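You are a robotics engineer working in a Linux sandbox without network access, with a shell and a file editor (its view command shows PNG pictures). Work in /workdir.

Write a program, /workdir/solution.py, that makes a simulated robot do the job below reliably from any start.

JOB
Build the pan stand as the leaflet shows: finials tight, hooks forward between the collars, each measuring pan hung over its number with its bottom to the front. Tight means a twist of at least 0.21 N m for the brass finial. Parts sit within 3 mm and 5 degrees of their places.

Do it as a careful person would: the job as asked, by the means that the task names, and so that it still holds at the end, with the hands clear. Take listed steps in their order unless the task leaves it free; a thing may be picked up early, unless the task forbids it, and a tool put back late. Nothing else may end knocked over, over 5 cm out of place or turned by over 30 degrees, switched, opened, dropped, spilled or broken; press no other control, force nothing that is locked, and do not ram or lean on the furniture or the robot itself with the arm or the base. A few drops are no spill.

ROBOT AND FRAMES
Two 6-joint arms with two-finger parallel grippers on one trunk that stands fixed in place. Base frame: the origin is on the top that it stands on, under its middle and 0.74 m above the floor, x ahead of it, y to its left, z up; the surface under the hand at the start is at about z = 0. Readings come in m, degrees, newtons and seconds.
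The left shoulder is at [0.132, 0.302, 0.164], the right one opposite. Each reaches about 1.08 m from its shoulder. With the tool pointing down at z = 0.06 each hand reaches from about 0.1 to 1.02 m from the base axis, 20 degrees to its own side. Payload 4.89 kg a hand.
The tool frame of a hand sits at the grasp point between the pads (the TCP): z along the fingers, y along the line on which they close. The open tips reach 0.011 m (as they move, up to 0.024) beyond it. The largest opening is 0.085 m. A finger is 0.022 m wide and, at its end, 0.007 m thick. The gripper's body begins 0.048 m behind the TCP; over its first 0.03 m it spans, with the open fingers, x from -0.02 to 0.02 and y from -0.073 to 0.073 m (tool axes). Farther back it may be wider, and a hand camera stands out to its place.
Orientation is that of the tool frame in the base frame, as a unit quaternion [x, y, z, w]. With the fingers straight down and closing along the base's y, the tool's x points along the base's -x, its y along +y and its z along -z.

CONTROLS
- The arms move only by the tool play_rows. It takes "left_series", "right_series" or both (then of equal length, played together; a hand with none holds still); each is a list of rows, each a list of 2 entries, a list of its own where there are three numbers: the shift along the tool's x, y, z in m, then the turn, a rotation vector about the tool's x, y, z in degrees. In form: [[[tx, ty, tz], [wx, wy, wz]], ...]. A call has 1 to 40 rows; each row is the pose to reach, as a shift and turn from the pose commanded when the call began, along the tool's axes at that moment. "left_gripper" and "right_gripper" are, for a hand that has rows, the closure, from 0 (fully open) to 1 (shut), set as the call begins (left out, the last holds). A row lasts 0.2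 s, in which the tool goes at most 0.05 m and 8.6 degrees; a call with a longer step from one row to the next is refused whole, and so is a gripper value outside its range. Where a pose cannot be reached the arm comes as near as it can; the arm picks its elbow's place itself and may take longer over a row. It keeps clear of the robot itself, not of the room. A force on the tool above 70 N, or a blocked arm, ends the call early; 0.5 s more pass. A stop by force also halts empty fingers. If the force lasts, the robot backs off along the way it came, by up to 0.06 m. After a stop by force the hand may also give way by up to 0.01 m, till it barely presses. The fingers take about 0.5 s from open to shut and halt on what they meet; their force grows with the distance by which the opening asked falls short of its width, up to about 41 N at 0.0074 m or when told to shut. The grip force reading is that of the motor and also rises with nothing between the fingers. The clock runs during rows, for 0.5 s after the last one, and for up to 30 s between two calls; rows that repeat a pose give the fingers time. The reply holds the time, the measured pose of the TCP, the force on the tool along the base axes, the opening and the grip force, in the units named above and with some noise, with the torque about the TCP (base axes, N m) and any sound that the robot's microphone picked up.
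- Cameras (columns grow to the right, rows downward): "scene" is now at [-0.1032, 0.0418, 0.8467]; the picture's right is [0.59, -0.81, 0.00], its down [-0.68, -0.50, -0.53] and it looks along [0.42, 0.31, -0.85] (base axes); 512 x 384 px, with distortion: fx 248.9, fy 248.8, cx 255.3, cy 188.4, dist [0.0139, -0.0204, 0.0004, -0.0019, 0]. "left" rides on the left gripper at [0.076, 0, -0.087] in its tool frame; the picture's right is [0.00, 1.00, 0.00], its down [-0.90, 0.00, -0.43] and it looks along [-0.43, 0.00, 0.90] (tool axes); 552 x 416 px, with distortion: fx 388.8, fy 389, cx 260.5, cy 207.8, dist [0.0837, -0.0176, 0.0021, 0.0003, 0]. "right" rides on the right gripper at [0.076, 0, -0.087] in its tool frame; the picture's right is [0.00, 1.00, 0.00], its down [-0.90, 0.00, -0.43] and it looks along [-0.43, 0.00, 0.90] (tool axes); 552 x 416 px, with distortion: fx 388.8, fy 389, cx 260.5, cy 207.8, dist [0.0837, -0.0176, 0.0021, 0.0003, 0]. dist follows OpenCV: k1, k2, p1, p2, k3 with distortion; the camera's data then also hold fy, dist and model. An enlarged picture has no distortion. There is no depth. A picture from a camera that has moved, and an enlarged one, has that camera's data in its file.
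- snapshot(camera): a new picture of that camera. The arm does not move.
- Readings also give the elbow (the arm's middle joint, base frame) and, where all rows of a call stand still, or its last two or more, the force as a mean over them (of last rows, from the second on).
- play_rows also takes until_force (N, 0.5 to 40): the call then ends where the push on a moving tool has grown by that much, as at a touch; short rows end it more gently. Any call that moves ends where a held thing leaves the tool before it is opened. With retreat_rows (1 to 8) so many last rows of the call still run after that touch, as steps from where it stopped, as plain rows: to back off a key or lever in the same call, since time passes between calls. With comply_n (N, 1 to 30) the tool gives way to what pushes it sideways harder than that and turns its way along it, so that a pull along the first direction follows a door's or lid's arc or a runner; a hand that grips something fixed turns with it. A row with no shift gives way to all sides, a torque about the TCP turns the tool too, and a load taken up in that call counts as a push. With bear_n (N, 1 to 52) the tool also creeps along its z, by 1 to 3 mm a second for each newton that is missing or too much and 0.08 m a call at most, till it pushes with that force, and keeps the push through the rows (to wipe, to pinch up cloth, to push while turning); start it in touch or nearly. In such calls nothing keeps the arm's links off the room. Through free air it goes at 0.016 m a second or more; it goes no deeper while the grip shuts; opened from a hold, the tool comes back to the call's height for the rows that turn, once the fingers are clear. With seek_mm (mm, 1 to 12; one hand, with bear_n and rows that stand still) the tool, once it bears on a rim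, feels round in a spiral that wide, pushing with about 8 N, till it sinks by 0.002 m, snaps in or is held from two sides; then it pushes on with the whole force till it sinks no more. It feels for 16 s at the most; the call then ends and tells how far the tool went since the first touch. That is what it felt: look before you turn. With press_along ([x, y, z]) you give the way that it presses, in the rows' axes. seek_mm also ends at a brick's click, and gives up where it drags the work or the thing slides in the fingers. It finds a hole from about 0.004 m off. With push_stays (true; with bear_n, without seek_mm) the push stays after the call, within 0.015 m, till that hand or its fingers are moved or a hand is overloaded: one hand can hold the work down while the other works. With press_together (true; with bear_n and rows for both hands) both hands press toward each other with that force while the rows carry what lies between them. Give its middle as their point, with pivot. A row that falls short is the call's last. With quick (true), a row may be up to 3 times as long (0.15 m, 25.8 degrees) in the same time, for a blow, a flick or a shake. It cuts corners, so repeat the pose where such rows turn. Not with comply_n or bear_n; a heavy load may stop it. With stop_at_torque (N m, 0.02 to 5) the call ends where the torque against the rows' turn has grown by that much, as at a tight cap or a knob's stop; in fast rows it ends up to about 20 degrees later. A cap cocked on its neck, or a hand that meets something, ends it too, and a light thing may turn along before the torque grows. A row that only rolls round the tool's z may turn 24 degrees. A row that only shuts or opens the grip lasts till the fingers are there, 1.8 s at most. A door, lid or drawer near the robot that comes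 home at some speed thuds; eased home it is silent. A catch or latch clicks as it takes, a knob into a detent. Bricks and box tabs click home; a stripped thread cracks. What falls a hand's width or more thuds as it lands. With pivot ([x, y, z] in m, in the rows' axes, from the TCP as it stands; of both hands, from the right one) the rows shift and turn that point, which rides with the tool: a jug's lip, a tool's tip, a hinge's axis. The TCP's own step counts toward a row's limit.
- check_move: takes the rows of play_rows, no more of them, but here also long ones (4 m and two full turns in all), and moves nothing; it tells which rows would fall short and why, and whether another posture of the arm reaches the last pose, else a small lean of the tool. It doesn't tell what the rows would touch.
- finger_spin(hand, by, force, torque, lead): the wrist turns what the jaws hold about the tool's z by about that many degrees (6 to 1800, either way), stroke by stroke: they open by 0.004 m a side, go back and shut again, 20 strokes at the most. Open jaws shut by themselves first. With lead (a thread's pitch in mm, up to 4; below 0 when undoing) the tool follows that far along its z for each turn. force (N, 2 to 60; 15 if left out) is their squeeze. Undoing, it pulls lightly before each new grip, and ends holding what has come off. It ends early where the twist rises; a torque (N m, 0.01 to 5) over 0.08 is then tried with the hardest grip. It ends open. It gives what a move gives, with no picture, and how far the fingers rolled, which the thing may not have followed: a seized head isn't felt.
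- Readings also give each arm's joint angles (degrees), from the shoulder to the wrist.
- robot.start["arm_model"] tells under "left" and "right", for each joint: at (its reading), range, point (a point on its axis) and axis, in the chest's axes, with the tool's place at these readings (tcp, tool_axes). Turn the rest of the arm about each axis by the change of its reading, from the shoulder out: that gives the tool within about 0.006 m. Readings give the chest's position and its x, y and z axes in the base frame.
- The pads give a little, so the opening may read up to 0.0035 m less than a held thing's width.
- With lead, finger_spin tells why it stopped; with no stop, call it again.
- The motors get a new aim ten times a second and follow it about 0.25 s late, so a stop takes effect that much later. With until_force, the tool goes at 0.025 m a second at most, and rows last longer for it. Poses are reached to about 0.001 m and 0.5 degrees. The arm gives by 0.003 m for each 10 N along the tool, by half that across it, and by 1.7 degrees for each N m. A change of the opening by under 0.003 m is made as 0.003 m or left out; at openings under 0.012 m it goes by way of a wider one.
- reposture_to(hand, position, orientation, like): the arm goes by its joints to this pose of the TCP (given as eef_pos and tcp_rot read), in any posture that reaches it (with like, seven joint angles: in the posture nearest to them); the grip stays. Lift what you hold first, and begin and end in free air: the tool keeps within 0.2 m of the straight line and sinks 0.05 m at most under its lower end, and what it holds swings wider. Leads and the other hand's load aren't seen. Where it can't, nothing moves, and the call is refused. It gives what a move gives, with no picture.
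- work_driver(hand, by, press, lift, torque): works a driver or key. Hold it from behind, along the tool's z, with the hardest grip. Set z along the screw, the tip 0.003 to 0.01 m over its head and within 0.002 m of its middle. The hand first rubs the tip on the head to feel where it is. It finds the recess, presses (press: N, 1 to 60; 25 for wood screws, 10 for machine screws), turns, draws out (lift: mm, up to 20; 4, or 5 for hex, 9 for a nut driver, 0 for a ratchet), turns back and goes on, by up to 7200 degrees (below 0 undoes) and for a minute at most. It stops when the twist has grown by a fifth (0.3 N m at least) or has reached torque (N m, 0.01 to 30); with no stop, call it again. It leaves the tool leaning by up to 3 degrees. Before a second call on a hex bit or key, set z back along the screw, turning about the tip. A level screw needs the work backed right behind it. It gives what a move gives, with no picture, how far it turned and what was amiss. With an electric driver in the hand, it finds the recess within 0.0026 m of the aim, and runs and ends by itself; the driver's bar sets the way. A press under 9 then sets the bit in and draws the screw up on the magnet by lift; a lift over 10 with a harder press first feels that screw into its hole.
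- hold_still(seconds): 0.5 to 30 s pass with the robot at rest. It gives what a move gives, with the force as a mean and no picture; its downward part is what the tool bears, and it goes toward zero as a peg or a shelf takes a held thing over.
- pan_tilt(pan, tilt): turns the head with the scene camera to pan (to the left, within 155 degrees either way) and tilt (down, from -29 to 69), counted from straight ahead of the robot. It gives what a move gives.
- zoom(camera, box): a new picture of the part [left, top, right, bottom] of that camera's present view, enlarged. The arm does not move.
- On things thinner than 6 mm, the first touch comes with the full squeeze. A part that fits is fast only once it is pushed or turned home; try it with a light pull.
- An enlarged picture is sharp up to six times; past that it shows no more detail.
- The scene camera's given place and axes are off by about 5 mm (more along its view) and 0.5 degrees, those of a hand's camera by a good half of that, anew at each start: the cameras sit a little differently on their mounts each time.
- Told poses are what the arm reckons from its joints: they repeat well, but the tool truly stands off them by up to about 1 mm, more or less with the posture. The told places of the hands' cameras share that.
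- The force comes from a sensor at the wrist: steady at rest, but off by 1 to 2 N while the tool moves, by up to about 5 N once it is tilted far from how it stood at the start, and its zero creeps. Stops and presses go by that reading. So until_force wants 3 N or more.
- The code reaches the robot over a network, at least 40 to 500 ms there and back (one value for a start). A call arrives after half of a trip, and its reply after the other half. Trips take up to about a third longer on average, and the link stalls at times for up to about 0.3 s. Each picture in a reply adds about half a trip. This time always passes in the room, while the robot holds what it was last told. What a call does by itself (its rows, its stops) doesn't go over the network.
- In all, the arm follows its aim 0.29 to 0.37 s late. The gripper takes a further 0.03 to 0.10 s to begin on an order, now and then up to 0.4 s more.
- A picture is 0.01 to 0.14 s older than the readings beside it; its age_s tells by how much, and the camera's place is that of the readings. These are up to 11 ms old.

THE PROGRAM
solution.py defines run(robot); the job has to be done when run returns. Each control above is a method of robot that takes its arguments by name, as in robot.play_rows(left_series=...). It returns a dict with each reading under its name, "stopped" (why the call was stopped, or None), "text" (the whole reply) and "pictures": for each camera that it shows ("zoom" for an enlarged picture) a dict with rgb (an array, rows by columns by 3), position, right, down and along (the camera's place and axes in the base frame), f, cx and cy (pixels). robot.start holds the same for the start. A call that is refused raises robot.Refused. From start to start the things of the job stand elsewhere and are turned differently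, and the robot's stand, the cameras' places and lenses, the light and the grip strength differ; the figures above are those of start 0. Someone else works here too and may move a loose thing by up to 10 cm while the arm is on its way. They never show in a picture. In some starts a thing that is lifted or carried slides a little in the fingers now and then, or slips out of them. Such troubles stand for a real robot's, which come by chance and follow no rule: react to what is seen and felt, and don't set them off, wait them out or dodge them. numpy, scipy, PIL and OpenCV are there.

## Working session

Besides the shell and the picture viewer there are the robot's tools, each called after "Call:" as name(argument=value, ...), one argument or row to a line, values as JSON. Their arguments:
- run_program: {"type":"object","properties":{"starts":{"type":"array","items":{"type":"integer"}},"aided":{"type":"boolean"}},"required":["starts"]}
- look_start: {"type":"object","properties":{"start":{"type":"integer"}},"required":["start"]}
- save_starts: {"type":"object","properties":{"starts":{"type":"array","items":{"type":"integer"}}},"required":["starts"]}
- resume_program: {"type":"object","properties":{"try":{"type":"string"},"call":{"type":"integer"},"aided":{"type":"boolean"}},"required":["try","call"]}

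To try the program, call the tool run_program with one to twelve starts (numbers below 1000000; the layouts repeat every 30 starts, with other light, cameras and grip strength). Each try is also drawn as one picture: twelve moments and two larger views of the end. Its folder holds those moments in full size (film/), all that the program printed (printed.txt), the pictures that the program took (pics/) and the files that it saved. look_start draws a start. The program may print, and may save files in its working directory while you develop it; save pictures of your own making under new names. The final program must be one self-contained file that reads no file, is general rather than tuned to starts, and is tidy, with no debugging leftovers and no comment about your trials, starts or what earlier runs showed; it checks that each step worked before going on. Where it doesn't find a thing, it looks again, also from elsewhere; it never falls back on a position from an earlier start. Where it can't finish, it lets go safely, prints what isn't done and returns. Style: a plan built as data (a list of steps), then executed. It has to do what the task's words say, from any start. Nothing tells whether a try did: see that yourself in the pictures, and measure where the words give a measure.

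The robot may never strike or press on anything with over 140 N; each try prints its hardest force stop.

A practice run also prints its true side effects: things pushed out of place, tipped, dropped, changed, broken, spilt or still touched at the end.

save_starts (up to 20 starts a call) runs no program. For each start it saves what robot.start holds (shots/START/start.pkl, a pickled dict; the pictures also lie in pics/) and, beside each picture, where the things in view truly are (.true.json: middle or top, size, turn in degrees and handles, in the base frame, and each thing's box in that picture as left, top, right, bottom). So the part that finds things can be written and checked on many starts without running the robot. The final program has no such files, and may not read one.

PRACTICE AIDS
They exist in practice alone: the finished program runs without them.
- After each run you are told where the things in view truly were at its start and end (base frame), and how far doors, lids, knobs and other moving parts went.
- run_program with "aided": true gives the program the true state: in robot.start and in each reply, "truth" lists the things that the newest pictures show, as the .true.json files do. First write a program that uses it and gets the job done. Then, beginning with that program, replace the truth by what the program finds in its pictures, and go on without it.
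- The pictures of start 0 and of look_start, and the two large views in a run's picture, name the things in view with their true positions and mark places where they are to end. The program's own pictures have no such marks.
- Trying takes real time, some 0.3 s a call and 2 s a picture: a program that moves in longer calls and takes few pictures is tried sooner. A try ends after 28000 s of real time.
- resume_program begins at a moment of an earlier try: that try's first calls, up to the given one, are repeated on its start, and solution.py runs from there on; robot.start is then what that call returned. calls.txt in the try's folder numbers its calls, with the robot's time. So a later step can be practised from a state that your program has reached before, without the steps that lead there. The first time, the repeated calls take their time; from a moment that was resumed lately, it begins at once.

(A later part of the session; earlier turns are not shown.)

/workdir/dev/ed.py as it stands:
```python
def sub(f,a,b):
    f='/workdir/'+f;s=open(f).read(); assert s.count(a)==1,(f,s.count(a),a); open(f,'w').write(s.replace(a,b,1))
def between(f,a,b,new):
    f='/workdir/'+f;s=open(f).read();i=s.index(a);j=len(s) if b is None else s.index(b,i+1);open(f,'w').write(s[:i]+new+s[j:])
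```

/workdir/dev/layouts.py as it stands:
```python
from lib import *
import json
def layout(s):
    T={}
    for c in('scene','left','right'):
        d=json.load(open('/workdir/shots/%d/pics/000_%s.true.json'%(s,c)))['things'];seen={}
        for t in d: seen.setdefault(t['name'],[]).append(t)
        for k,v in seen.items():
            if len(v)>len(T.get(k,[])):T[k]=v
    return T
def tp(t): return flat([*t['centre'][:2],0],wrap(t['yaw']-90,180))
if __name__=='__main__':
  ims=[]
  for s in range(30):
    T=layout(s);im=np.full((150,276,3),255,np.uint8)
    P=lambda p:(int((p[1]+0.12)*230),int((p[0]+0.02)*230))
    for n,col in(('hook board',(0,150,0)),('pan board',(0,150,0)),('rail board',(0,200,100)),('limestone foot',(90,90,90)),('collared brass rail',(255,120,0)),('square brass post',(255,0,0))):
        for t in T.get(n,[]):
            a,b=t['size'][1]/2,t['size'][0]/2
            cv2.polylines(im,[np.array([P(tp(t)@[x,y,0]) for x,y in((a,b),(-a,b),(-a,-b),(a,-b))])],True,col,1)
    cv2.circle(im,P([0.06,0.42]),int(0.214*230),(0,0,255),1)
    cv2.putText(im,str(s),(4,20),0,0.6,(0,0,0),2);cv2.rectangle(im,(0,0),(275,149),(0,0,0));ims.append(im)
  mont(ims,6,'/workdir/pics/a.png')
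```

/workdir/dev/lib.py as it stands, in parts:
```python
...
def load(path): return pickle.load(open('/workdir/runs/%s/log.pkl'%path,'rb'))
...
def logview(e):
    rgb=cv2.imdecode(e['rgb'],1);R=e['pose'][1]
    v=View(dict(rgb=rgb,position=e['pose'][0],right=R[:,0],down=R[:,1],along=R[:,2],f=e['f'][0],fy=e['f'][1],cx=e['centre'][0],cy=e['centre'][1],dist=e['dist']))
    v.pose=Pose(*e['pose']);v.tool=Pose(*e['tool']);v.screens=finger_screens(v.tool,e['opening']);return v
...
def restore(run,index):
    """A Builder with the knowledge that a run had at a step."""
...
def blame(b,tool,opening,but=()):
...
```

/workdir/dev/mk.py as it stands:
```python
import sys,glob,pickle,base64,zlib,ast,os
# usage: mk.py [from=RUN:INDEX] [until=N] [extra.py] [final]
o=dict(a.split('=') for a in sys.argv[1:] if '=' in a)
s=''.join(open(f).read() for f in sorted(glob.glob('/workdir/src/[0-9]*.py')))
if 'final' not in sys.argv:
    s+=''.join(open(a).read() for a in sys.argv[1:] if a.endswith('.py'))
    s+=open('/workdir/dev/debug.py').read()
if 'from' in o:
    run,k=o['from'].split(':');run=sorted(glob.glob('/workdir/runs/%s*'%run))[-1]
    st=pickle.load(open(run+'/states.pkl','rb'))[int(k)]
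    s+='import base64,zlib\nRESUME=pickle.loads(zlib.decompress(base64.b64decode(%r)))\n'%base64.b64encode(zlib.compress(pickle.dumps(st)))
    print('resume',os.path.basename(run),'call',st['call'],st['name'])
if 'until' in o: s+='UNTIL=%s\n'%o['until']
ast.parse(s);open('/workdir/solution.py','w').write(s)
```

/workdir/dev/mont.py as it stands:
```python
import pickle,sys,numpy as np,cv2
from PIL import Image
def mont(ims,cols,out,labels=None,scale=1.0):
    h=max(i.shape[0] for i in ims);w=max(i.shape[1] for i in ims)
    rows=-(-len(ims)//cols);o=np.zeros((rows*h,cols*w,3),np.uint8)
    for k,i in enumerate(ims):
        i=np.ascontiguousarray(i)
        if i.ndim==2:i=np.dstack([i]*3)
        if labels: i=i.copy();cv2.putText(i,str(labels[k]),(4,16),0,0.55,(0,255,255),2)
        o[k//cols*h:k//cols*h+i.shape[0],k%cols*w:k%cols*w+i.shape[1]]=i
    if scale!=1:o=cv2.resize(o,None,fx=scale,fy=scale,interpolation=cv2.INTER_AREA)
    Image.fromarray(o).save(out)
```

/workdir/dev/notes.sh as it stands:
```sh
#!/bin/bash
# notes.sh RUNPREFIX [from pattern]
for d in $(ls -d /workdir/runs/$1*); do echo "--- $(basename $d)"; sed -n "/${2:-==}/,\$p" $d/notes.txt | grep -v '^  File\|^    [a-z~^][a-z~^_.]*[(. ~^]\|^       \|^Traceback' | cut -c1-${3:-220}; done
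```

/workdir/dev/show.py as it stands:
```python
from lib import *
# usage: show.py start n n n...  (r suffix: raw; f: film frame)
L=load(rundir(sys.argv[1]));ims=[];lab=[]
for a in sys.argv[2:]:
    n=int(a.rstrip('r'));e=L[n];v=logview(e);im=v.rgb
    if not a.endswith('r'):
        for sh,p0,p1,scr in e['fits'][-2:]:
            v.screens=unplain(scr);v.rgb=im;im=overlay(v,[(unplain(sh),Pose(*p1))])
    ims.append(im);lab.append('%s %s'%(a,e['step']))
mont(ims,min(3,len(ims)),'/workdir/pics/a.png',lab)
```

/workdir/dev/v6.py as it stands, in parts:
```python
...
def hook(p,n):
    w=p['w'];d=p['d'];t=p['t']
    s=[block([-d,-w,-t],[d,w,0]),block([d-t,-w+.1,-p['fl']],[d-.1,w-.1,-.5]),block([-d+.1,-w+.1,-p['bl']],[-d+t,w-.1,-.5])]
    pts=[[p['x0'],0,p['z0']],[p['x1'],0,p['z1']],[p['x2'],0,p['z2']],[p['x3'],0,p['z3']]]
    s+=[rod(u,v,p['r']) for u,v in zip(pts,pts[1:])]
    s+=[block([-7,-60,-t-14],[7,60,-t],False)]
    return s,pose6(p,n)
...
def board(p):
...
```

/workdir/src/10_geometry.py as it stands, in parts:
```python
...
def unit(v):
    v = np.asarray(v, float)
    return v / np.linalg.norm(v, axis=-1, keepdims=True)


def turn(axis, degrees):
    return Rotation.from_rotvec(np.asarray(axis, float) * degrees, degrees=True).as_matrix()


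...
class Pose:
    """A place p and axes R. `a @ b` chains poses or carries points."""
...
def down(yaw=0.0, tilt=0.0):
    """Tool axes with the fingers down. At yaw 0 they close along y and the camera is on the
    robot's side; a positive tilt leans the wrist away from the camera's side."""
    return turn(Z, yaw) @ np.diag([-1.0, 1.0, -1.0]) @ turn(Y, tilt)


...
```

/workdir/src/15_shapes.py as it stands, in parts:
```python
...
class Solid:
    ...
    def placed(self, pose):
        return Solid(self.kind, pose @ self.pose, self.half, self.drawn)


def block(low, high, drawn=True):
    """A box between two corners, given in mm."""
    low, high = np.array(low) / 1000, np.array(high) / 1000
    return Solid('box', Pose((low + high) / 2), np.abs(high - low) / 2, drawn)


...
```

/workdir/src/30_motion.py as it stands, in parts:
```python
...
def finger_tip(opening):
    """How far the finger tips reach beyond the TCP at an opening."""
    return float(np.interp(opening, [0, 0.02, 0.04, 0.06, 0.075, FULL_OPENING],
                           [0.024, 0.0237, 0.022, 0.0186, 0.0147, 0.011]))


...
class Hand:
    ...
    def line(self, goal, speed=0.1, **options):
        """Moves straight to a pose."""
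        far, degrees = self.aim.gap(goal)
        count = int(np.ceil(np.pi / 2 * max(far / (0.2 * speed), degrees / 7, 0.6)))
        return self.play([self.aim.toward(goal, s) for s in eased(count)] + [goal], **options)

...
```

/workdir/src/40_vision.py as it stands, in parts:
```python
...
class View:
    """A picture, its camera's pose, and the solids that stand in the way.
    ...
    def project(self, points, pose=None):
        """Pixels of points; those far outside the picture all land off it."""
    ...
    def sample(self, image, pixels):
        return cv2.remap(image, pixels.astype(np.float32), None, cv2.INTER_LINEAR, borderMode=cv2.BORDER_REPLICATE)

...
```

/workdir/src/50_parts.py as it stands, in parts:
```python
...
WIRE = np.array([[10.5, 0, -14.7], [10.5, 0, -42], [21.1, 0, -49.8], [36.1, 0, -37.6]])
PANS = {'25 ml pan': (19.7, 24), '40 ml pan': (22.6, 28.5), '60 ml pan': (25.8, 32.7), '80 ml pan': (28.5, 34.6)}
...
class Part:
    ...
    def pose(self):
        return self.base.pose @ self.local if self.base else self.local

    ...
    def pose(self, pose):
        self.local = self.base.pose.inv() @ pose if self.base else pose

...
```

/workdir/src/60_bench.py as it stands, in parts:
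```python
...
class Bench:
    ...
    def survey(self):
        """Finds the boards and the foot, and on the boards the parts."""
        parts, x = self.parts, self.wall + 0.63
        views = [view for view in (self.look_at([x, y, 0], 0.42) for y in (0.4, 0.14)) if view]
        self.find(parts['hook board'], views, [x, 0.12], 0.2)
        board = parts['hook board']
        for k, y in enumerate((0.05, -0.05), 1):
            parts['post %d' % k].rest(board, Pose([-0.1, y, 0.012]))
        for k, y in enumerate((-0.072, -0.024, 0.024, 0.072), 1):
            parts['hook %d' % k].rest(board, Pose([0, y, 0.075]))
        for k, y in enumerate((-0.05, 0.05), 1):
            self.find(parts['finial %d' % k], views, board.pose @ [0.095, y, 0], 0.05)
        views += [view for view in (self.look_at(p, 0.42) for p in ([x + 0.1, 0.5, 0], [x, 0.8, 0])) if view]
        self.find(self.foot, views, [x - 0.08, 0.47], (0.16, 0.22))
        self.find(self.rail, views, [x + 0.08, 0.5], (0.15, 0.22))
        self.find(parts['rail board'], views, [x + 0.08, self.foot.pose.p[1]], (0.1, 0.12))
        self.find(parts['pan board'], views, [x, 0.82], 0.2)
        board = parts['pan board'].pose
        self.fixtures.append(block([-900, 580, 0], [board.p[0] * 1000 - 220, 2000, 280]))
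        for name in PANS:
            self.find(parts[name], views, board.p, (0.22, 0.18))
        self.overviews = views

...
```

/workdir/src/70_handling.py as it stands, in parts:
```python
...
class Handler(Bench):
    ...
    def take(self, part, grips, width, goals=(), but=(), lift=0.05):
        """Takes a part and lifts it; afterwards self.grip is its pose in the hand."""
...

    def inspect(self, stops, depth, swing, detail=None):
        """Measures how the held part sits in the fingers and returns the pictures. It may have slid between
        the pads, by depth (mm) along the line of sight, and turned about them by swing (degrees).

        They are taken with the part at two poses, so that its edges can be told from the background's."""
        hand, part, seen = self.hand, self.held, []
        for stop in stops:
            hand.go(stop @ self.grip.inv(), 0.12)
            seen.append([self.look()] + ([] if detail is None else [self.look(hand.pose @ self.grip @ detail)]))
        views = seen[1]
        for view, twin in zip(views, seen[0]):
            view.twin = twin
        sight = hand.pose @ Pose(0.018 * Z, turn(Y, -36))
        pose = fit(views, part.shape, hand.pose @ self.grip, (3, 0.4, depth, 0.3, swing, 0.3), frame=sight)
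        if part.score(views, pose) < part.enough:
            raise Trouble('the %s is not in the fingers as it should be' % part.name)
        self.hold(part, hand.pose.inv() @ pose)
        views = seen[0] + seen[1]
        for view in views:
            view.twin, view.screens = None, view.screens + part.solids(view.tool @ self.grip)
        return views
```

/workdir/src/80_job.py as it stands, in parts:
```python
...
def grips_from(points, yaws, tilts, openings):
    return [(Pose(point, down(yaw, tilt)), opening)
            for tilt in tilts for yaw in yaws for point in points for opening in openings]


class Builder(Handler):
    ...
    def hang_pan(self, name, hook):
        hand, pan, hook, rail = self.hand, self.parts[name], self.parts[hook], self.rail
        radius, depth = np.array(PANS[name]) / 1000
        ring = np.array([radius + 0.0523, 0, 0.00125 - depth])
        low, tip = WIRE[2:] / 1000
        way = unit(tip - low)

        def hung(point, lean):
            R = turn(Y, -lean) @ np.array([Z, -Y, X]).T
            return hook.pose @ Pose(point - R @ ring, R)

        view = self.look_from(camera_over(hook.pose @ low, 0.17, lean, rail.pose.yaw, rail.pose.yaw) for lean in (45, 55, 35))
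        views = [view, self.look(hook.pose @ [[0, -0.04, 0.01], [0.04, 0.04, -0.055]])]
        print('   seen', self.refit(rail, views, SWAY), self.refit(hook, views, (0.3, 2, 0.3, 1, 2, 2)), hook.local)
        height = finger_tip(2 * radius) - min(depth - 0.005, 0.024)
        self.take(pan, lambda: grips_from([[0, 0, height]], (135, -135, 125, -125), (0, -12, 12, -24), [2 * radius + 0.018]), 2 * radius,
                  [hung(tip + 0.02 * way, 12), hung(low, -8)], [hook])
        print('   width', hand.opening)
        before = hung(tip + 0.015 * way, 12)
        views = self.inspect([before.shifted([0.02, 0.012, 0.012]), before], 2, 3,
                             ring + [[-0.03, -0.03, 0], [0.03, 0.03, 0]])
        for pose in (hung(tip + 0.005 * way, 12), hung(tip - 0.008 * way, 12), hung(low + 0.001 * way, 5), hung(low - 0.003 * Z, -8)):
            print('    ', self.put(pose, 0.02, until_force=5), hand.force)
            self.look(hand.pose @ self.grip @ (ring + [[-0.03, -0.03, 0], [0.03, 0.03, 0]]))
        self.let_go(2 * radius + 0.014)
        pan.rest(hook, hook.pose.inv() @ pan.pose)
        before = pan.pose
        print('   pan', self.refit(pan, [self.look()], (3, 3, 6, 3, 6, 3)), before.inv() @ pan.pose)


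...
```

```bash
cd /workdir; dev/notes.sh 026 '==' 200
```

```text
--- 026_start19
== 12 hook 1 #190 t=0
   refit hook 4 [0] 0.45  [0.6 0.7 0. ] mm [-1.09  0.07 -0.09] deg
   refit hook 4 [1] 0.54  [-0.5 -0.  -0. ] mm [ 0.22 -0.32  0.04] deg
   refit hook 4 [0, 1] 0.51  [ 0.1  0.  -0. ] mm [-0.18  0.04 -0.04] deg
   inspect 5 [0.73] [ 0.  -0.9 -0. ] mm [ 0.33 -0.01  0.66] deg
   refit rail [2, 3, 4, 5] 0.66  [-0.9 -0.1  0. ] mm [0.39 0.   0.  ] deg
     [ 0.9 -0.4 26.6] mm [ 0.05 -0.12  0.14] deg [-0.9 -1.1  0. ]
     [ 0.5 -0.2 18.2] mm [ 0.15 -0.07  0.25] deg [-1.2 -0.9  0.1]
     [-0.  -0.7 16.3] mm [ 0.05 -0.12  0.14] deg [-0.9 -1.4 -0.2]
   #209 play_rows | stopped in row 8 (left hand): touch
   short 0.0012155129218879568 [-0.8 -1.4  1.3]
   refit rail [7] 0.66  [ 0.  -0.3  0. ] mm [0.1 0.  0. ] deg
   refit hook 4 [7] 0.45  [-0.1  1.   0. ] mm [-0.66  0.2  -0.07] deg
   hook True True [  -0.1 -107.     9.2] mm [-0.66  0.2  -0.07] deg
== 13 hook 2 #213 t=685
   refit hook 3 [8] 0.45  [0.3 1.  0. ] mm [-0.93  0.03 -0.06] deg
   refit hook 3 [9] 0.53  [-0.  -0.3 -0. ] mm [ 0.33 -0.46  0.03] deg
   refit hook 3 [8, 9] 0.53  [-0.  0.  0.] mm [ 0.02 -0.05  0.01] deg
   inspect 13 [0.78] [ 0.  -0.8 -0. ] mm [ 0.2  -0.    0.71] deg
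   refit rail [10, 11, 12, 13] 0.64  [0.1 0.5 0. ] mm [-0.15  0.    0.  ] deg
     [ 0.6 -0.5 25.8] mm [ 0.35 -0.24  0.17] deg [-0.9 -1.3 -0.1]
     [ 0.7 -0.8 18.1] mm [ 0.25 -0.29  0.11] deg [-0.9 -1.   0.2]
     [-0.6 -0.3 15.6] mm [ 0.25 -0.29  0.11] deg [-0.7 -0.6 -0.2]
   #231 play_rows | stopped in row 9 (left hand): touch
   short 9.219282269051776e-05 [-1.2 -1.7  1.1]
   refit rail [15] 0.66  [ 0.3 -0.4  0. ] mm [0.07 0.   0.  ] deg
   refit hook 3 [15] 0.51  [-0.3  0.2  0. ] mm [1.49 0.19 0.14] deg
   hook True True [ -0.3 -35.8   9.2] mm [1.49 0.19 0.14] deg
== 14 hook 3 #235 t=718
   refit hook 2 [16] 0.42  [-0.1  0.6  0. ] mm [-0.76  0.08 -0.07] deg
   refit hook 2 [17] 0.56  [0.2 0.3 0. ] mm [ 0.85 -0.36  0.04] deg
   refit hook 2 [16, 17] 0.45  [-0.2 -0.1  0. ] mm [-1.06  0.06 -0.1 ] deg
   inspect 21 [0.82] [ 0.  -0.7 -0. ] mm [ 0.37 -0.01  0.52] deg
   refit rail [18, 19, 20, 21] 0.61  [-0.   0.7  0. ] mm [0.02 0.   0.  ] deg
     [ 0.1 -0.5 26.1] mm [ 0.01 -0.2   0.08] deg [-1.5 -1.  -0.2]
     [ 0.4 -0.2 18.5] mm [ 0.06 -0.05  0.08] deg [-1.5 -1.  -0.1]
     [ 0.1 -0.2 16.5] mm [-0.12 -0.08  0.16] deg [-1.5 -1.2 -0.2]
   #253 play_rows | stopped in row 9 (left hand): touch
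   short -0.0003823143881173663 [-1.5 -1.3  1.4]
   refit rail [23] 0.65  [ 0.2 -0.7  0. ] mm [0.03 0.   0.  ] deg
   refit hook 2 [23] 0.50  [-0.2  1.4  0. ] mm [-0.45 -0.03 -0.  ] deg
   hook True True [-0.2 37.4  9.2] mm [-0.45 -0.03 -0.  ] deg
== 15 hook 4 #257 t=753
   refit hook 1 [24] 0.78  [0.2 1.1 0. ] mm [-0.53 -0.62 -0.11] deg
   refit hook 1 [25] 0.67  [-0.4 -1.3  0. ] mm [ 0.35 -0.52  0.05] deg
   refit hook 1 [24, 25] 0.63  [ 0.1  0.1 -0. ] mm [1.09 0.56 0.14] deg
   inspect 29 [0.36] [-0.2 -0.6  0. ] mm [-0.15 -0.06  1.66] deg
   refit rail [26, 27, 28, 29] 0.55  [-0.6  0.3  0. ] mm [-0.3  0.   0. ] deg
     [ 1.   0.1 26.3] mm [0.22 0.08 0.07] deg [-1.  -0.5 -0.5]
     [ 1.   0.2 18.2] mm [0.22 0.08 0.07] deg [-1.2 -0.5  0. ]
     [ 0.  -0.5 16.3] mm [0.22 0.08 0.07] deg [-1.1 -0.3  0.3]
   #276 play_rows | stopped in row 9 (left hand): touch
   short 0.00022702345868810814 [-1.  -1.5  0.5]
   refit rail [31] 0.60  [0.4 0.3 0. ] mm [0.06 0.   0.  ] deg
   refit hook 1 [31] 0.79  [0.1 0.4 0. ] mm [-0.19 -0.03 -0.06] deg
   hook True True [  0.1 108.4   9.2] mm [-0.19 -0.03 -0.06] deg
== 16 25 ml pan #280 t=792
   refit rail [32, 33] 0.50  [1.7 0.6 0. ] mm [0.2 0.  0. ] deg
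   refit hook 4 [32, 33] 0.64  [-0.2 -1.   0.3] mm [ 0.81  1.44 -0.08] deg
   seen True True [  -0.3 -108.     9.5] mm [ 0.14  1.64 -0.15] deg
25 ml pan: no room to take the 25 ml pan
== 16 25 ml pan #283 t=799
   refit rail [34, 35] 0.50  [-0.1 -0.   0. ] mm [0.06 0.   0.  ] deg
   refit hook 4 [34, 35] 0.64  [-0.1  0.   0. ] mm [-0.05  0.12 -0.02] deg
   seen True True [  -0.4 -107.9    9.5] mm [ 0.09  1.76 -0.17] deg
25 ml pan: no room to take the 25 ml pan
== 16 25 ml pan #286 t=801
   refit rail [36, 37] 0.50  [ 0. -0.  0.] mm [0. 0. 0.] deg
   refit hook 4 [36, 37] 0.65  [-0.1  0.  -0. ] mm [-0.01  0.08 -0.  ] deg
   seen True True [  -0.5 -107.9    9.5] mm [ 0.08  1.84 -0.17] deg
25 ml pan: no room to take the 25 ml pan
Not done: 25 ml pan, 40 ml pan, 60 ml pan, 80 ml pan
```

```bash
cd /workdir/dev; python3 show.py 19 0 5 7 29 32 33; cat > v31.py <<'E'
from lib import *
b=restore('026_start19',16)
for name,hk in zip(PANS,(4,3,2,1)):
  pan=b.parts[name];hook=b.parts['hook %d'%hk];radius,depth=np.array(PANS[name])/1000
  ring=np.array([radius+0.0523,0,0.00125-depth]);low,tip=WIRE[2:]/1000;way=unit(tip-low)
  def hung(point,lean):
    R=turn(Y,-lean)@np.array([Z,-Y,X]).T
    return hook.pose@Pose(point-R@ring,R)
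  height=finger_tip(2*radius)-min(depth-0.005,0.024);print(name,pan.pose)
  if hk in(4,1):
   for g,o in grips_from([[0,0,height]],(135,-135),(0,20,40,-20),[2*radius+0.018]):
    print(g,'|',blame(b,pan.pose@g,o,[pan]),'|',blame(b,hung(tip+0.02*way,12)@g,o,[pan,hook]),'|',blame(b,hung(low,-8)@g,o,[pan,hook]))
E
python3 v31.py
```

```text
25 ml pan [339.5 698.9  35.5] mm [-175.18   -0.93   -0.02] deg
[0.  0.  3.1] mm [-45.   0. 180.] deg | fix5 -46, finial 2 6 |  | rail board 26
[0.  0.  3.1] mm [ 45.   0. 180.] deg | fix5 -46, finial 2 6 |  | 
[0.  0.  3.1] mm [-45. -20. 180.] deg | finial 2 -49, post 2 -24 |  | fix0 -30, rail board 4
[0.  0.  3.1] mm [ 45. -20. 180.] deg | fix5 10 |  | fix0 -30, rail board -1
[0.  0.  3.1] mm [-45. -40. 180.] deg | rail -47, finial 2 -46 | self 17, fix0 17 | fix0 -79, rail board -29
[0.  0.  3.1] mm [ 45. -40. 180.] deg | 60 ml pan 26 | fix0 26 | fix0 -79, rail board -45
[0.  0.  3.1] mm [-45.  20. 180.] deg | fix5 -44 |  | 
[0.  0.  3.1] mm [ 45.  20. 180.] deg | fix5 -72, finial 2 22 |  | 
40 ml pan [488.5 811.7  38.9] mm [-175.36   -0.02    0.42] deg
60 ml pan [330.9 798.5  42.9] mm [-175.5    -0.63    0.42] deg
80 ml pan [497.1 712.2  46. ] mm [-175.29   -1.19    0.37] deg
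[ 0.   0.  -4.9] mm [-45.   0. 180.] deg | finial 2 27 |  | fix0 22, rail board 26
[ 0.   0.  -4.9] mm [ 45.   0. 180.] deg | finial 2 27 |  | fix0 22, rail board 25
[ 0.   0.  -4.9] mm [-45. -20. 180.] deg |  | self 22, fix0 22 | fix0 -38, rail board -14
[ 0.   0.  -4.9] mm [ 45. -20. 180.] deg |  |  | fix0 -38, rail board -19
[ 0.   0.  -4.9] mm [-45. -40. 180.] deg | self 29, fix0 29 | self -5, fix0 -5 | fix0 -87, rail board -49
[ 0.   0.  -4.9] mm [ 45. -40. 180.] deg |  | fix0 20 | fix0 -87, rail board -38
[ 0.   0.  -4.9] mm [-45.  20. 180.] deg |  |  | 
[ 0.   0.  -4.9] mm [ 45.  20. 180.] deg | finial 2 -37, rail -37 |  | 
```

View /workdir/pics/a.png

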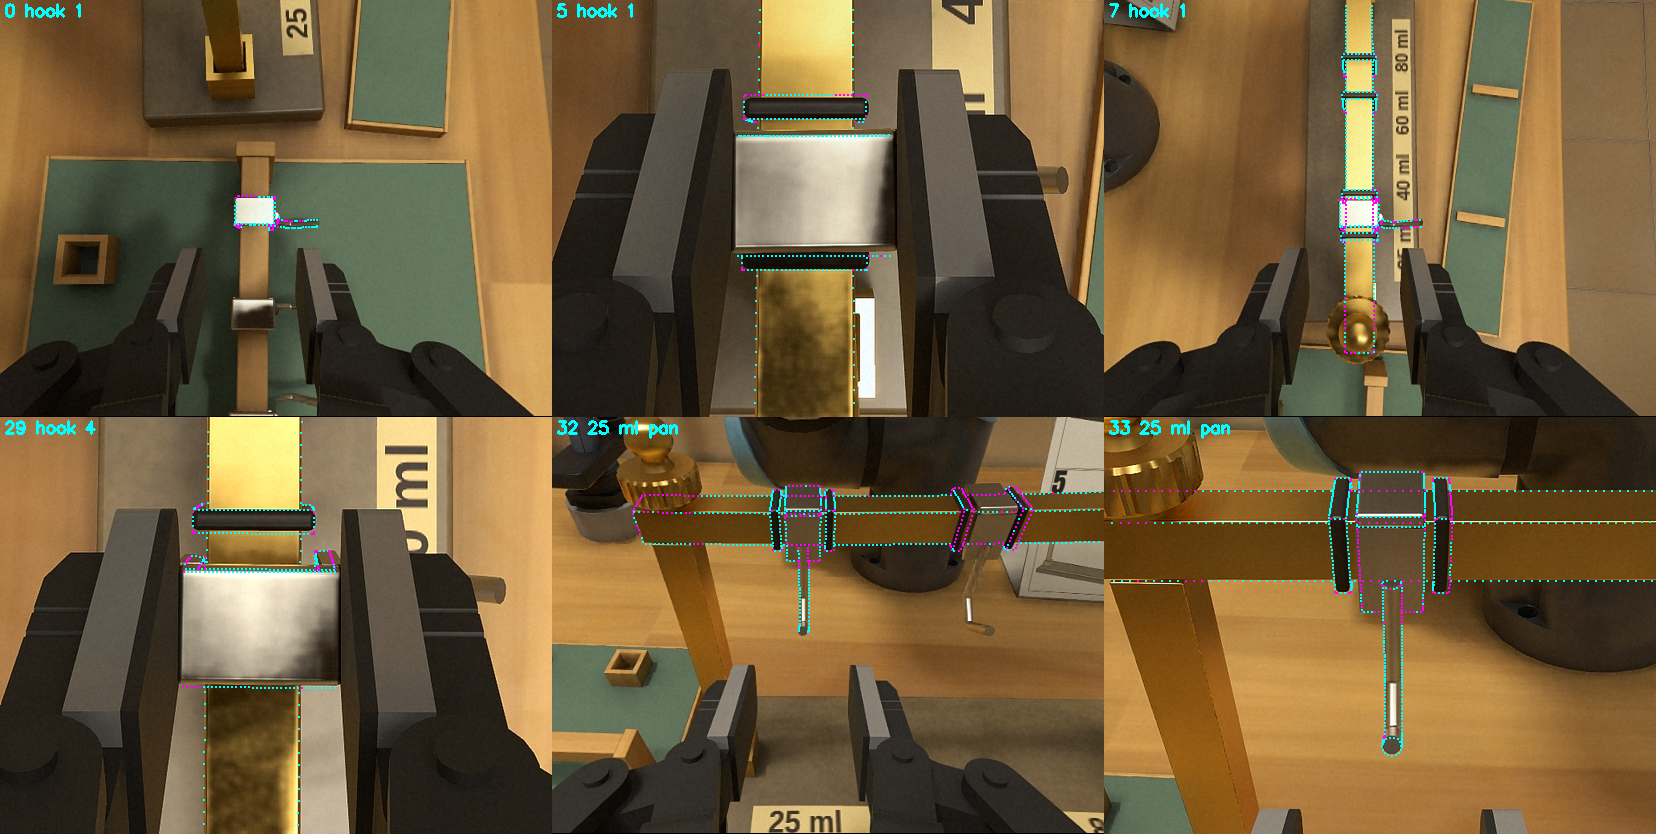

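```bash
cd /workdir/dev; cat > v36.py <<'E'
from lib import *
import json
from PIL import Image
names={}
for s in range(30):
    for c in('scene','left','right'):
        for t in json.load(open('/workdir/shots/%d/pics/000_%s.true.json'%(s,c)))['things']: names.setdefault(t['name'],[]).append(t)
print({k:len(v) for k,v in names.items()})
ims=[];lab=[]
for run in ('023_start19','023_start2','022_start29','020_start0'):
    L=load(run);ims.append(logview(L[3]).rgb);lab.append(run)
for f in ('026_start19','023_start2'):
    g=sorted(glob.glob('/workdir/runs/%s/film/*'%f));print([os.path.basename(x) for x in g][-3:])
    ims.append(cv2.resize(np.array(Image.open(g[-1]).convert('RGB')),(552,416)));lab.append(f)
mont(ims,3,'/workdir/pics/a.png',lab)
E
python3 v36.py
```

```text
{'limestone foot': 87, 'square brass post': 180, 'collared brass rail': 90, 'saddle hook': 345, 'large measuring pan': 84, 'brass finial': 180, 'rail board': 63, 'hook board': 84, 'pan board': 66, 'tiny measuring pan': 54, 'small measuring pan': 75, 'medium measuring pan': 45, 'pan stand leaflet': 9, 'teal t-shirt': 3}
['09_759s.png', '10_799s.png', '11_803s.png']
['09_253s.png', '10_355s.png', '11_455s.png']
```

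View /workdir/pics/a.png

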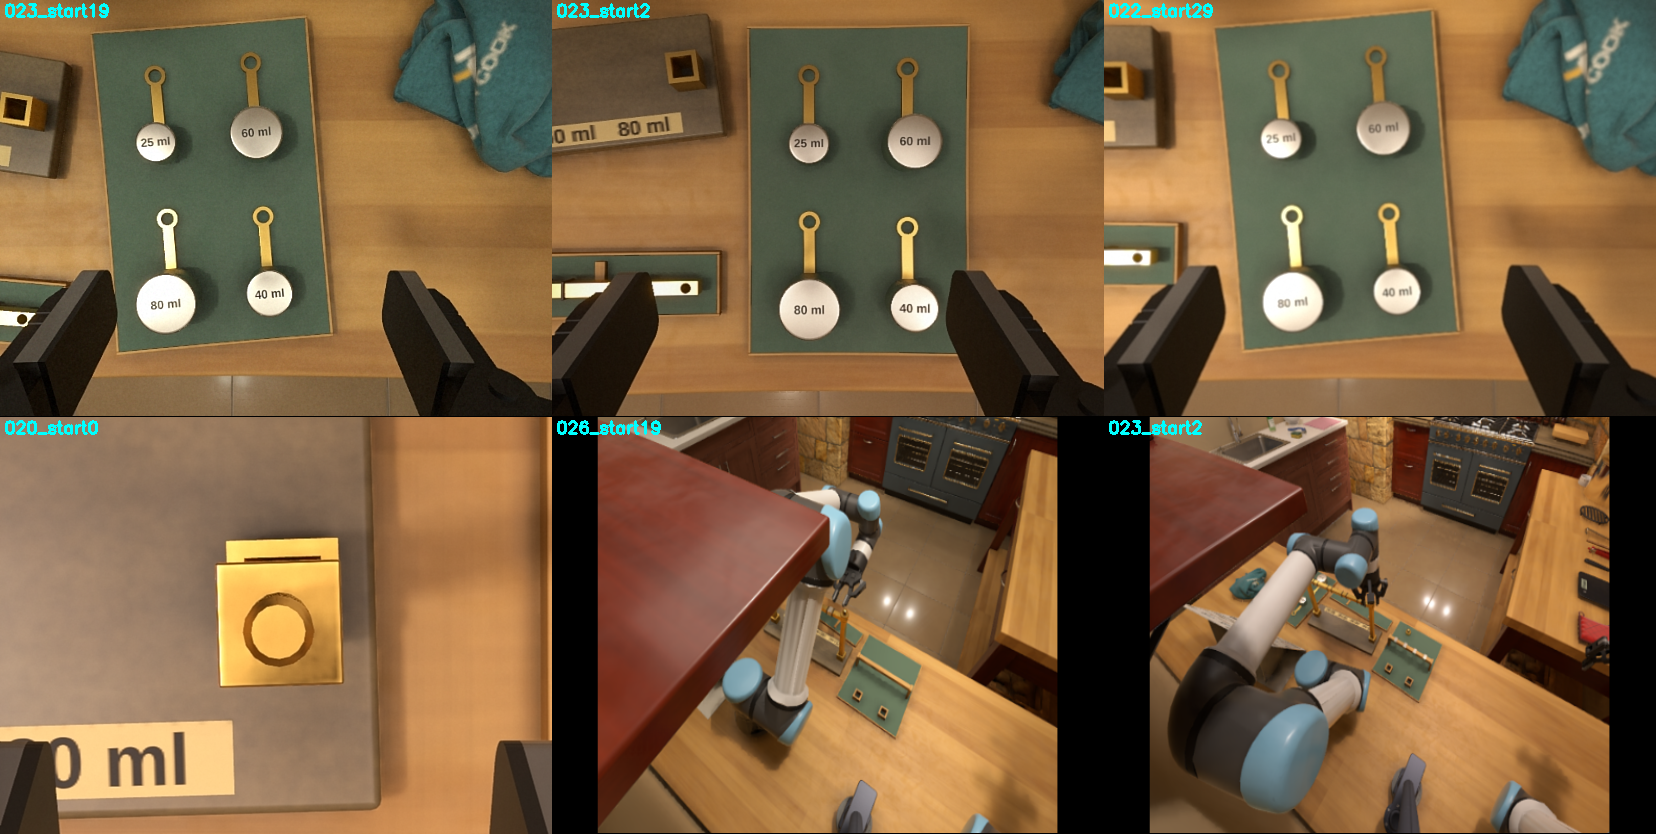

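```bash
cd /workdir/dev; cat > v36.py <<'E'
from layouts import *
for s in range(30):
    T=layout(s)
    if 'pan stand leaflet' in T:
        t=T['pan stand leaflet'][0];print(s,t['centre'],t['size'],t['yaw'],[ (n,T[n][0]['centre'][:2],T[n][0]['yaw']) for n in('pan board','limestone foot') if n in T])
L=load('026_start19')
ims=[logview(L[n]).rgb for n in (22,23,32)]
L=load('023_start2');ims+=[logview(L[n]).rgb for n in (32,)]
from PIL import Image
ims+=[np.array(Image.open(sorted(glob.glob('/workdir/runs/023_start2/film/*'))[k]).convert('RGB').resize((552,416))) for k in(0,5)]
mont(ims,3,'/workdir/pics/a.png')
E
python3 v36.py
```

```text
12 [0.033, 0.835, 0.133] [0.42, 0.193, 0.265] 101.0 [('pan board', [0.374, 0.843], 91.0), ('limestone foot', [0.288, 0.514], 91.0)]
13 [0.001, 0.862, 0.133] [0.42, 0.193, 0.265] 103.0 [('pan board', [0.325, 0.9], 90.0), ('limestone foot', [0.24, 0.562], 89.0)]
18 [-0.007, 0.981, 0.133] [0.42, 0.193, 0.265] 89.0 [('pan board', [0.326, 0.923], 90.0), ('limestone foot', [0.244, 0.57], 92.0)]
```

View /workdir/pics/a.png

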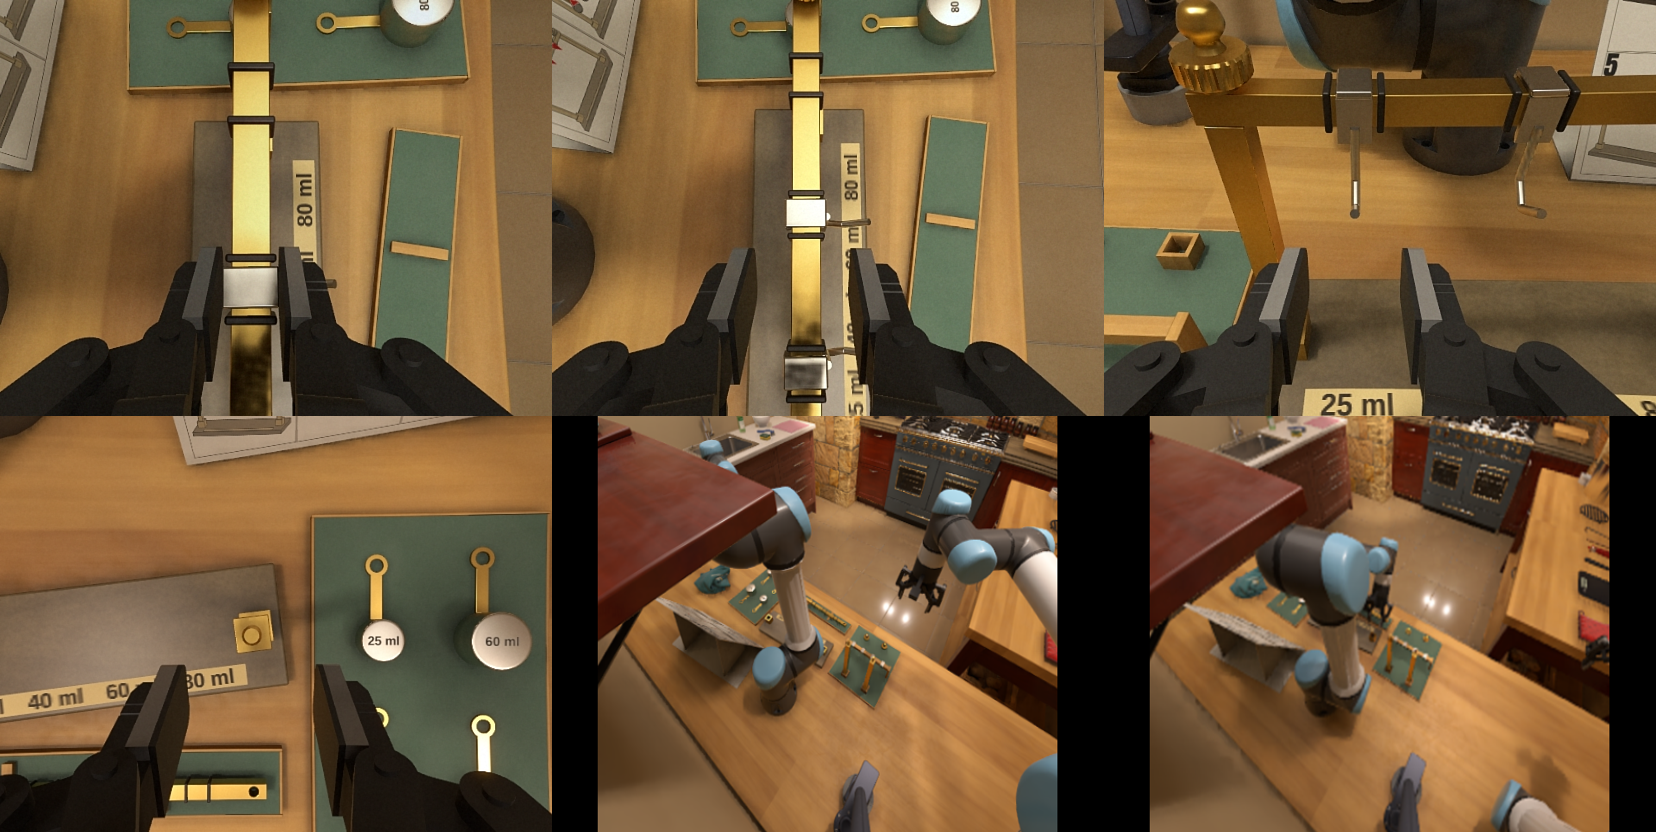

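```bash
cd /workdir/dev; cat > v36.py <<'E'
from layouts import *
b=restore('026_start19',16);print(b.hand.kin.points, b.wall, b.parts['pan board'].pose)
def ground(v,px,z=0):
    d=v.pose.R@np.r_[(np.array(px)-v.centre)/v.f,1];return v.pose.p+d*(z-v.pose.p[2])/d[2]
L=load('026_start19');print(ground(logview(L[22]),(31,170)),ground(logview(L[22]),(70,5)),ground(logview(L[32]),(467,178)))
L=load('023_start2');print(ground(logview(L[32]),(188,48)),ground(logview(L[32]),(440,3)),Pose(*L[32]['parts']['pan board']))
ims=[]
for s in range(30):
    st=pickle.load(open('/workdir/shots/%d/start.pkl'%s,'rb'));v=View(st['pictures']['scene']);T=layout(s)
    xs=np.arange(-0.25,0.6,0.004);ys=np.arange(0.25,1.25,0.004)
    g=np.stack([*np.meshgrid(xs,ys,indexing='ij'),np.zeros((len(xs),len(ys)))],-1)
    im=v.sample(v.rgb,v.project(g)).copy()
    hb=T['hook board'][0]['centre'] if 'hook board' in T else None
    if 'pan board' in T:
        c=T['pan board'][0]['centre'];r=int((c[0]-0.18+0.25)/0.004);cv2.line(im,(int((0.5-0.25)/0.004),r),(250,r),(0,255,0),1)
    ims.append(im)
mont(ims,6,'/workdir/pics/a.png',[str(s) for s in range(30)])
E
python3 v36.py
```

```text
[[0.06  0.42  0.164]
 [0.143 0.31  0.164]
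 [0.042 0.398 0.588]
 [0.355 0.634 0.57 ]
 [0.431 0.532 0.57 ]
 [0.511 0.593 0.47 ]] -0.2239999999999998 [380.1 752.4   0. ] mm [4.79 0.   0.  ] deg
[0.131 0.543 0.   ] [0.146 0.725 0.   ] [0.132 0.552 0.   ]
[0.152 0.614 0.   ] [0.106 0.871 0.   ] [374.5 849.8   0. ] mm [0.01 0.   0.  ] deg
```

View /workdir/pics/a.png

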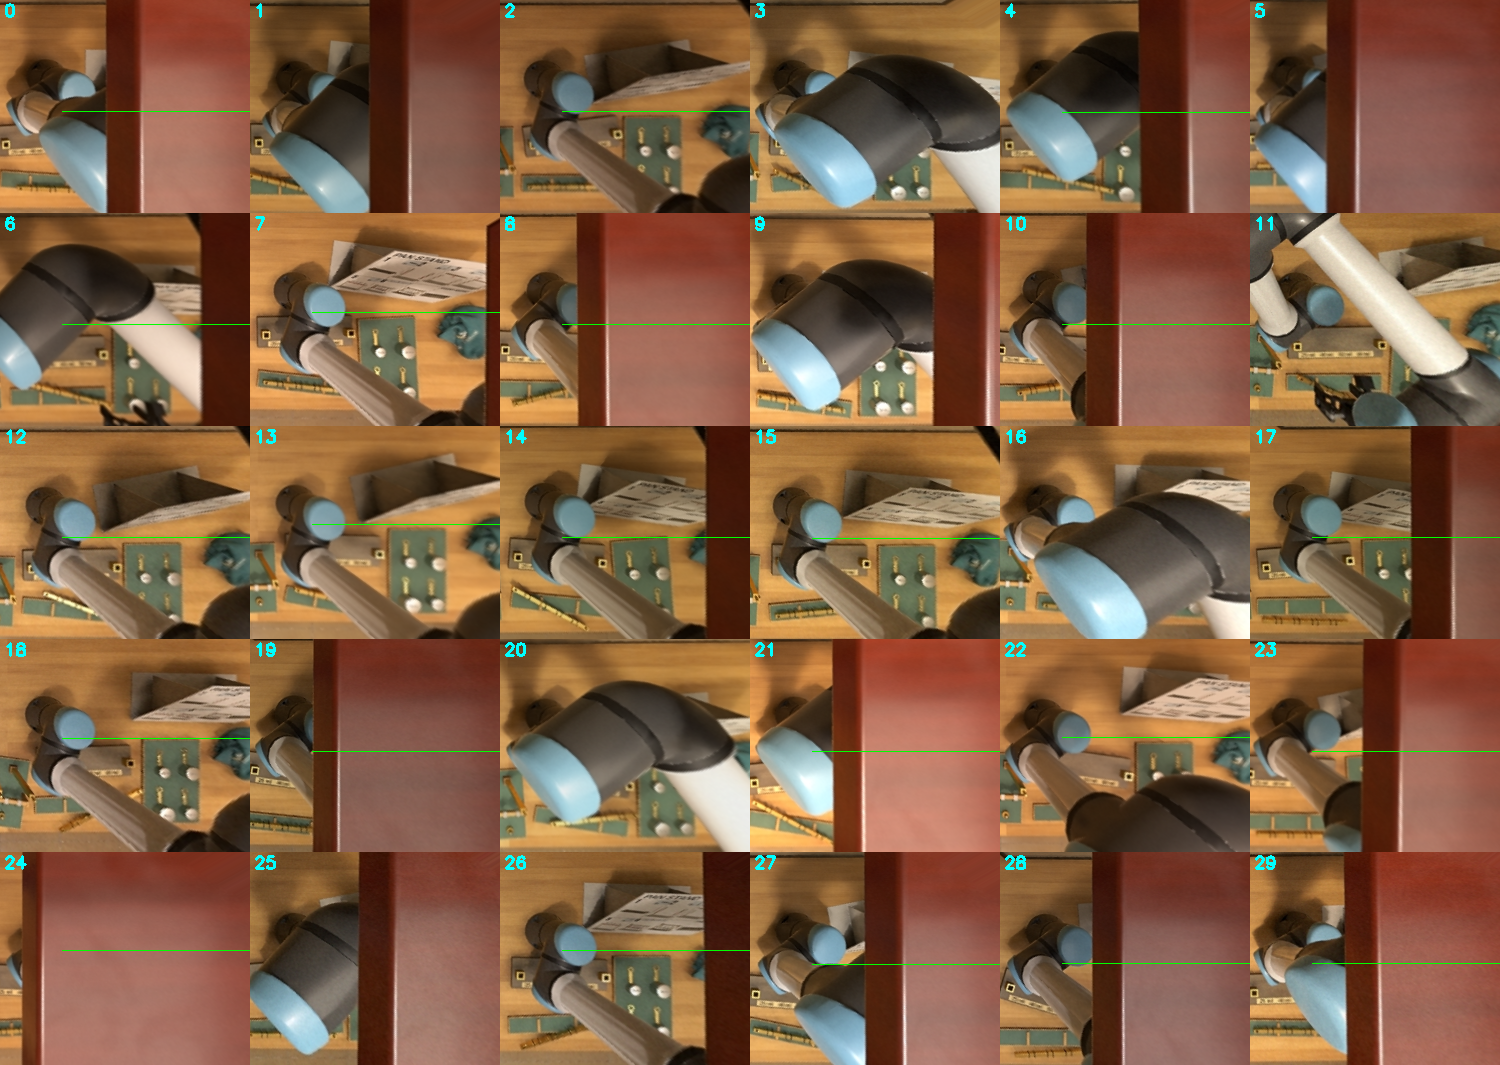

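```bash
cd /workdir/dev; python3 - <<'E'
from ed import *
sub('src/60_bench.py',"""        self.fixtures.append(block([-900, 580, 0], [board.p[0] * 1000 - 220, 2000, 280]))
""","""        edge = [board.p[0] - 0.205, 0.54, 0]
        self.fixtures += [block([-120, 0, 0], [0, 1000, 300]).placed(Pose(edge, turn(Y, -25))),
                          block([-600, 0, 0], [-125, 1000, 272]).placed(Pose(edge))]
""")
sub('src/70_handling.py',"def inspect(self, stops, depth, swing, detail=None):","def inspect(self, stops, depth, swing, detail=None, spin=0.3):")
sub('src/70_handling.py',"(3, 0.4, depth, 0.3, swing, 0.3)","(3, 0.4, depth, spin, swing, spin)")
sub('src/80_job.py',"(135, -135, 125, -125), (0, -12, 12, -24)","(135, -135, 110, -110, 160, -160), (12, 0, 24, -12)")
sub('src/80_job.py',"ring + [[-0.03, -0.03, 0], [0.03, 0.03, 0]])\n        for pose","ring + [[-0.03, -0.03, 0], [0.03, 0.03, 0]], 1.5)\n        for pose")
sub('src/80_job.py',"""        height = finger_tip(2 * radius) - min(depth - 0.005, 0.024)
        self.take(pan, lambda: grips_from([[0, 0, height]], (135, -135, 110, -110, 160, -160), (12, 0, 24, -12), [2 * radius + 0.018]), 2 * radius,
""","""        grips = [(Pose([0, 0, 0.015 - depth], down(yaw, tilt)) @ Pose((0.007 - finger_tip(2 * radius)) * Z), 2 * radius + 0.018)
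                 for tilt in (12, 0, 24, -12) for yaw in (135, -135, 110, -110, 160, -160)]
        self.take(pan, lambda: grips, 2 * radius,
""")
E
cat > v35.py <<'E'
from lib import *
f='/workdir/runs/026_start19/states.pkl';S=pickle.load(open(f,'rb'))
edge=[0.380-0.205,0.54,0]
S[16]['fixtures']=S[16]['fixtures'][:5]+[(s.kind,s.pose.p,s.pose.R,s.half,s.drawn) for s in [block([-120, 0, 0], [0, 1000, 300]).placed(Pose(edge, turn(Y, -25))),block([-600, 0, 0], [-125, 1000, 272]).placed(Pose(edge))]]
pickle.dump(S,open(f,'wb'))
E
python3 v35.py; cd ..; python3 dev/mk.py from=026_start19:16
```

```text
resume 026_start19 call 280 25 ml pan
```

Call:
resume_program(
  try="026_start19",
  call=280,
)

```text
start 19: the program ran to its end; ended at 838 s after 27 calls; force stops 0; side effects: ps pan0 is still touched; picture: runs/027_start19/film.png
truly, at the start (base frame, m): limestone foot middle [0.289, 0.414, 0.024], turned 82.0 degrees; square brass post middle [0.285, 0.035, 0.123], turned 90.0 degrees; square brass post middle [0.285, 0.135, 0.123], turned 90.0 degrees; collared brass rail middle [0.497, 0.412, 0.025], turned 84.0 degrees; saddle hook middle [0.399, 0.013, 0.049], turned 90.0 degrees; saddle hook middle [0.399, 0.061, 0.049], turned 90.0 degrees; saddle hook middle [0.399, 0.109, 0.049], turned 90.0 degrees; saddle hook middle [0.399, 0.157, 0.049], turned 90.0 degrees; small measuring pan middle [0.457, 0.809, 0.026], turned -85.0 degrees; large measuring pan middle [0.465, 0.709, 0.029], turned -85.0 degrees; brass finial middle [0.48, 0.035, 0.027], turned 90.0 degrees; brass finial middle [0.48, 0.135, 0.027], turned 90.0 degrees; hook board middle [0.385, 0.085, 0.037], turned 90.0 degrees; rail board middle [0.497, 0.412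, 0.009], turned 84.0 degrees; pan board middle [0.38, 0.752, 0.006], turned 95.0 degrees
truly, at the end (base frame, m): limestone foot middle [0.361, 0.414, 0.024], turned 93.0 degrees; square brass post middle [0.353, 0.574, 0.132], turned 91.0 degrees; square brass post middle [0.369, 0.254, 0.132], turned 91.0 degrees; collared brass rail middle [0.361, 0.414, 0.228], turned 93.0 degrees; saddle hook middle [0.381, 0.307, 0.212], turned 93.0 degrees; tiny measuring pan middle [0.453, 0.323, 0.184], turned -87.0 degrees; brass finial middle [0.369, 0.254, 0.25], turned 61.0 degrees; rail board middle [0.497, 0.412, 0.009], turned 84.0 degrees; hook board middle [0.385, 0.086, 0.037], turned 90.0 degrees
25 ml pan | Not done: 25 ml pan, 40 ml pan, 60 ml pan, 80 ml pan
END clock 838 real 37 calls 307 pics 14
```

```bash
cd /workdir; dev/notes.sh 027 '==' 200
```

```text
--- 027_start19
== 16 25 ml pan #280 t=0
   refit rail [0, 1] 0.49  [1.6 0.4 0. ] mm [0.27 0.   0.  ] deg
   refit hook 4 [0, 1] 0.65  [-0.2 -1.   0.3] mm [ 0.74  1.37 -0.09] deg
   seen True True [  -0.4 -108.     9.5] mm [ 0.08  1.58 -0.15] deg
   refit 25 ml pan [2] 0.79  [-0.6  1.  -1.1] mm [-0.44 -0.86  0.36] deg
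   refit 25 ml pan [3] 0.71  [-0.2 -0.1  0.2] mm [0.01 0.38 0.02] deg
   refit 25 ml pan [2, 3] 0.74  [ 0.1  0.1 -0.1] mm [ 0.   -0.17  0.01] deg
   width 0.0396
   inspect 5 [] [0. 0. 0.] mm [0. 0. 0.] deg
25 ml pan: no free way to [455.2 314.  144.9] mm [ 118.76  -39.85 -114.73] deg
== 16 25 ml pan #295 t=825
   refit rail [6, 7] 0.48  [-0.3 -0.   0. ] mm [-0.08  0.    0.  ] deg
   refit hook 4 [6, 7] 0.47  [ 0.  -0.1  0. ] mm [ 0.28  0.14 -0.07] deg
   seen True True [  -0.3 -108.     9.5] mm [ 0.36  1.71 -0.21] deg
   width 0.0396
   inspect 9 [] [0. 0. 0.] mm [0. 0. 0.] deg
25 ml pan: no free way to [454.6 314.  144.6] mm [ 118.84  -39.85 -114.53] deg
== 16 25 ml pan #301 t=832
   refit rail [10, 11] 0.50  [-0.1 -0.1  0. ] mm [0.14 0.   0.  ] deg
   refit hook 4 [10, 11] 0.48  [0.1 0.1 0. ] mm [-0.26 -0.07  0.14] deg
   seen True True [  -0.3 -107.9    9.5] mm [ 0.1   1.65 -0.08] deg
   width 0.0396
   inspect 13 [] [0. 0. 0.] mm [0. 0. 0.] deg
25 ml pan: no free way to [454.8 314.1 144.8] mm [ 118.81  -39.95 -114.69] deg
Not done: 25 ml pan, 40 ml pan, 60 ml pan, 80 ml pan
```

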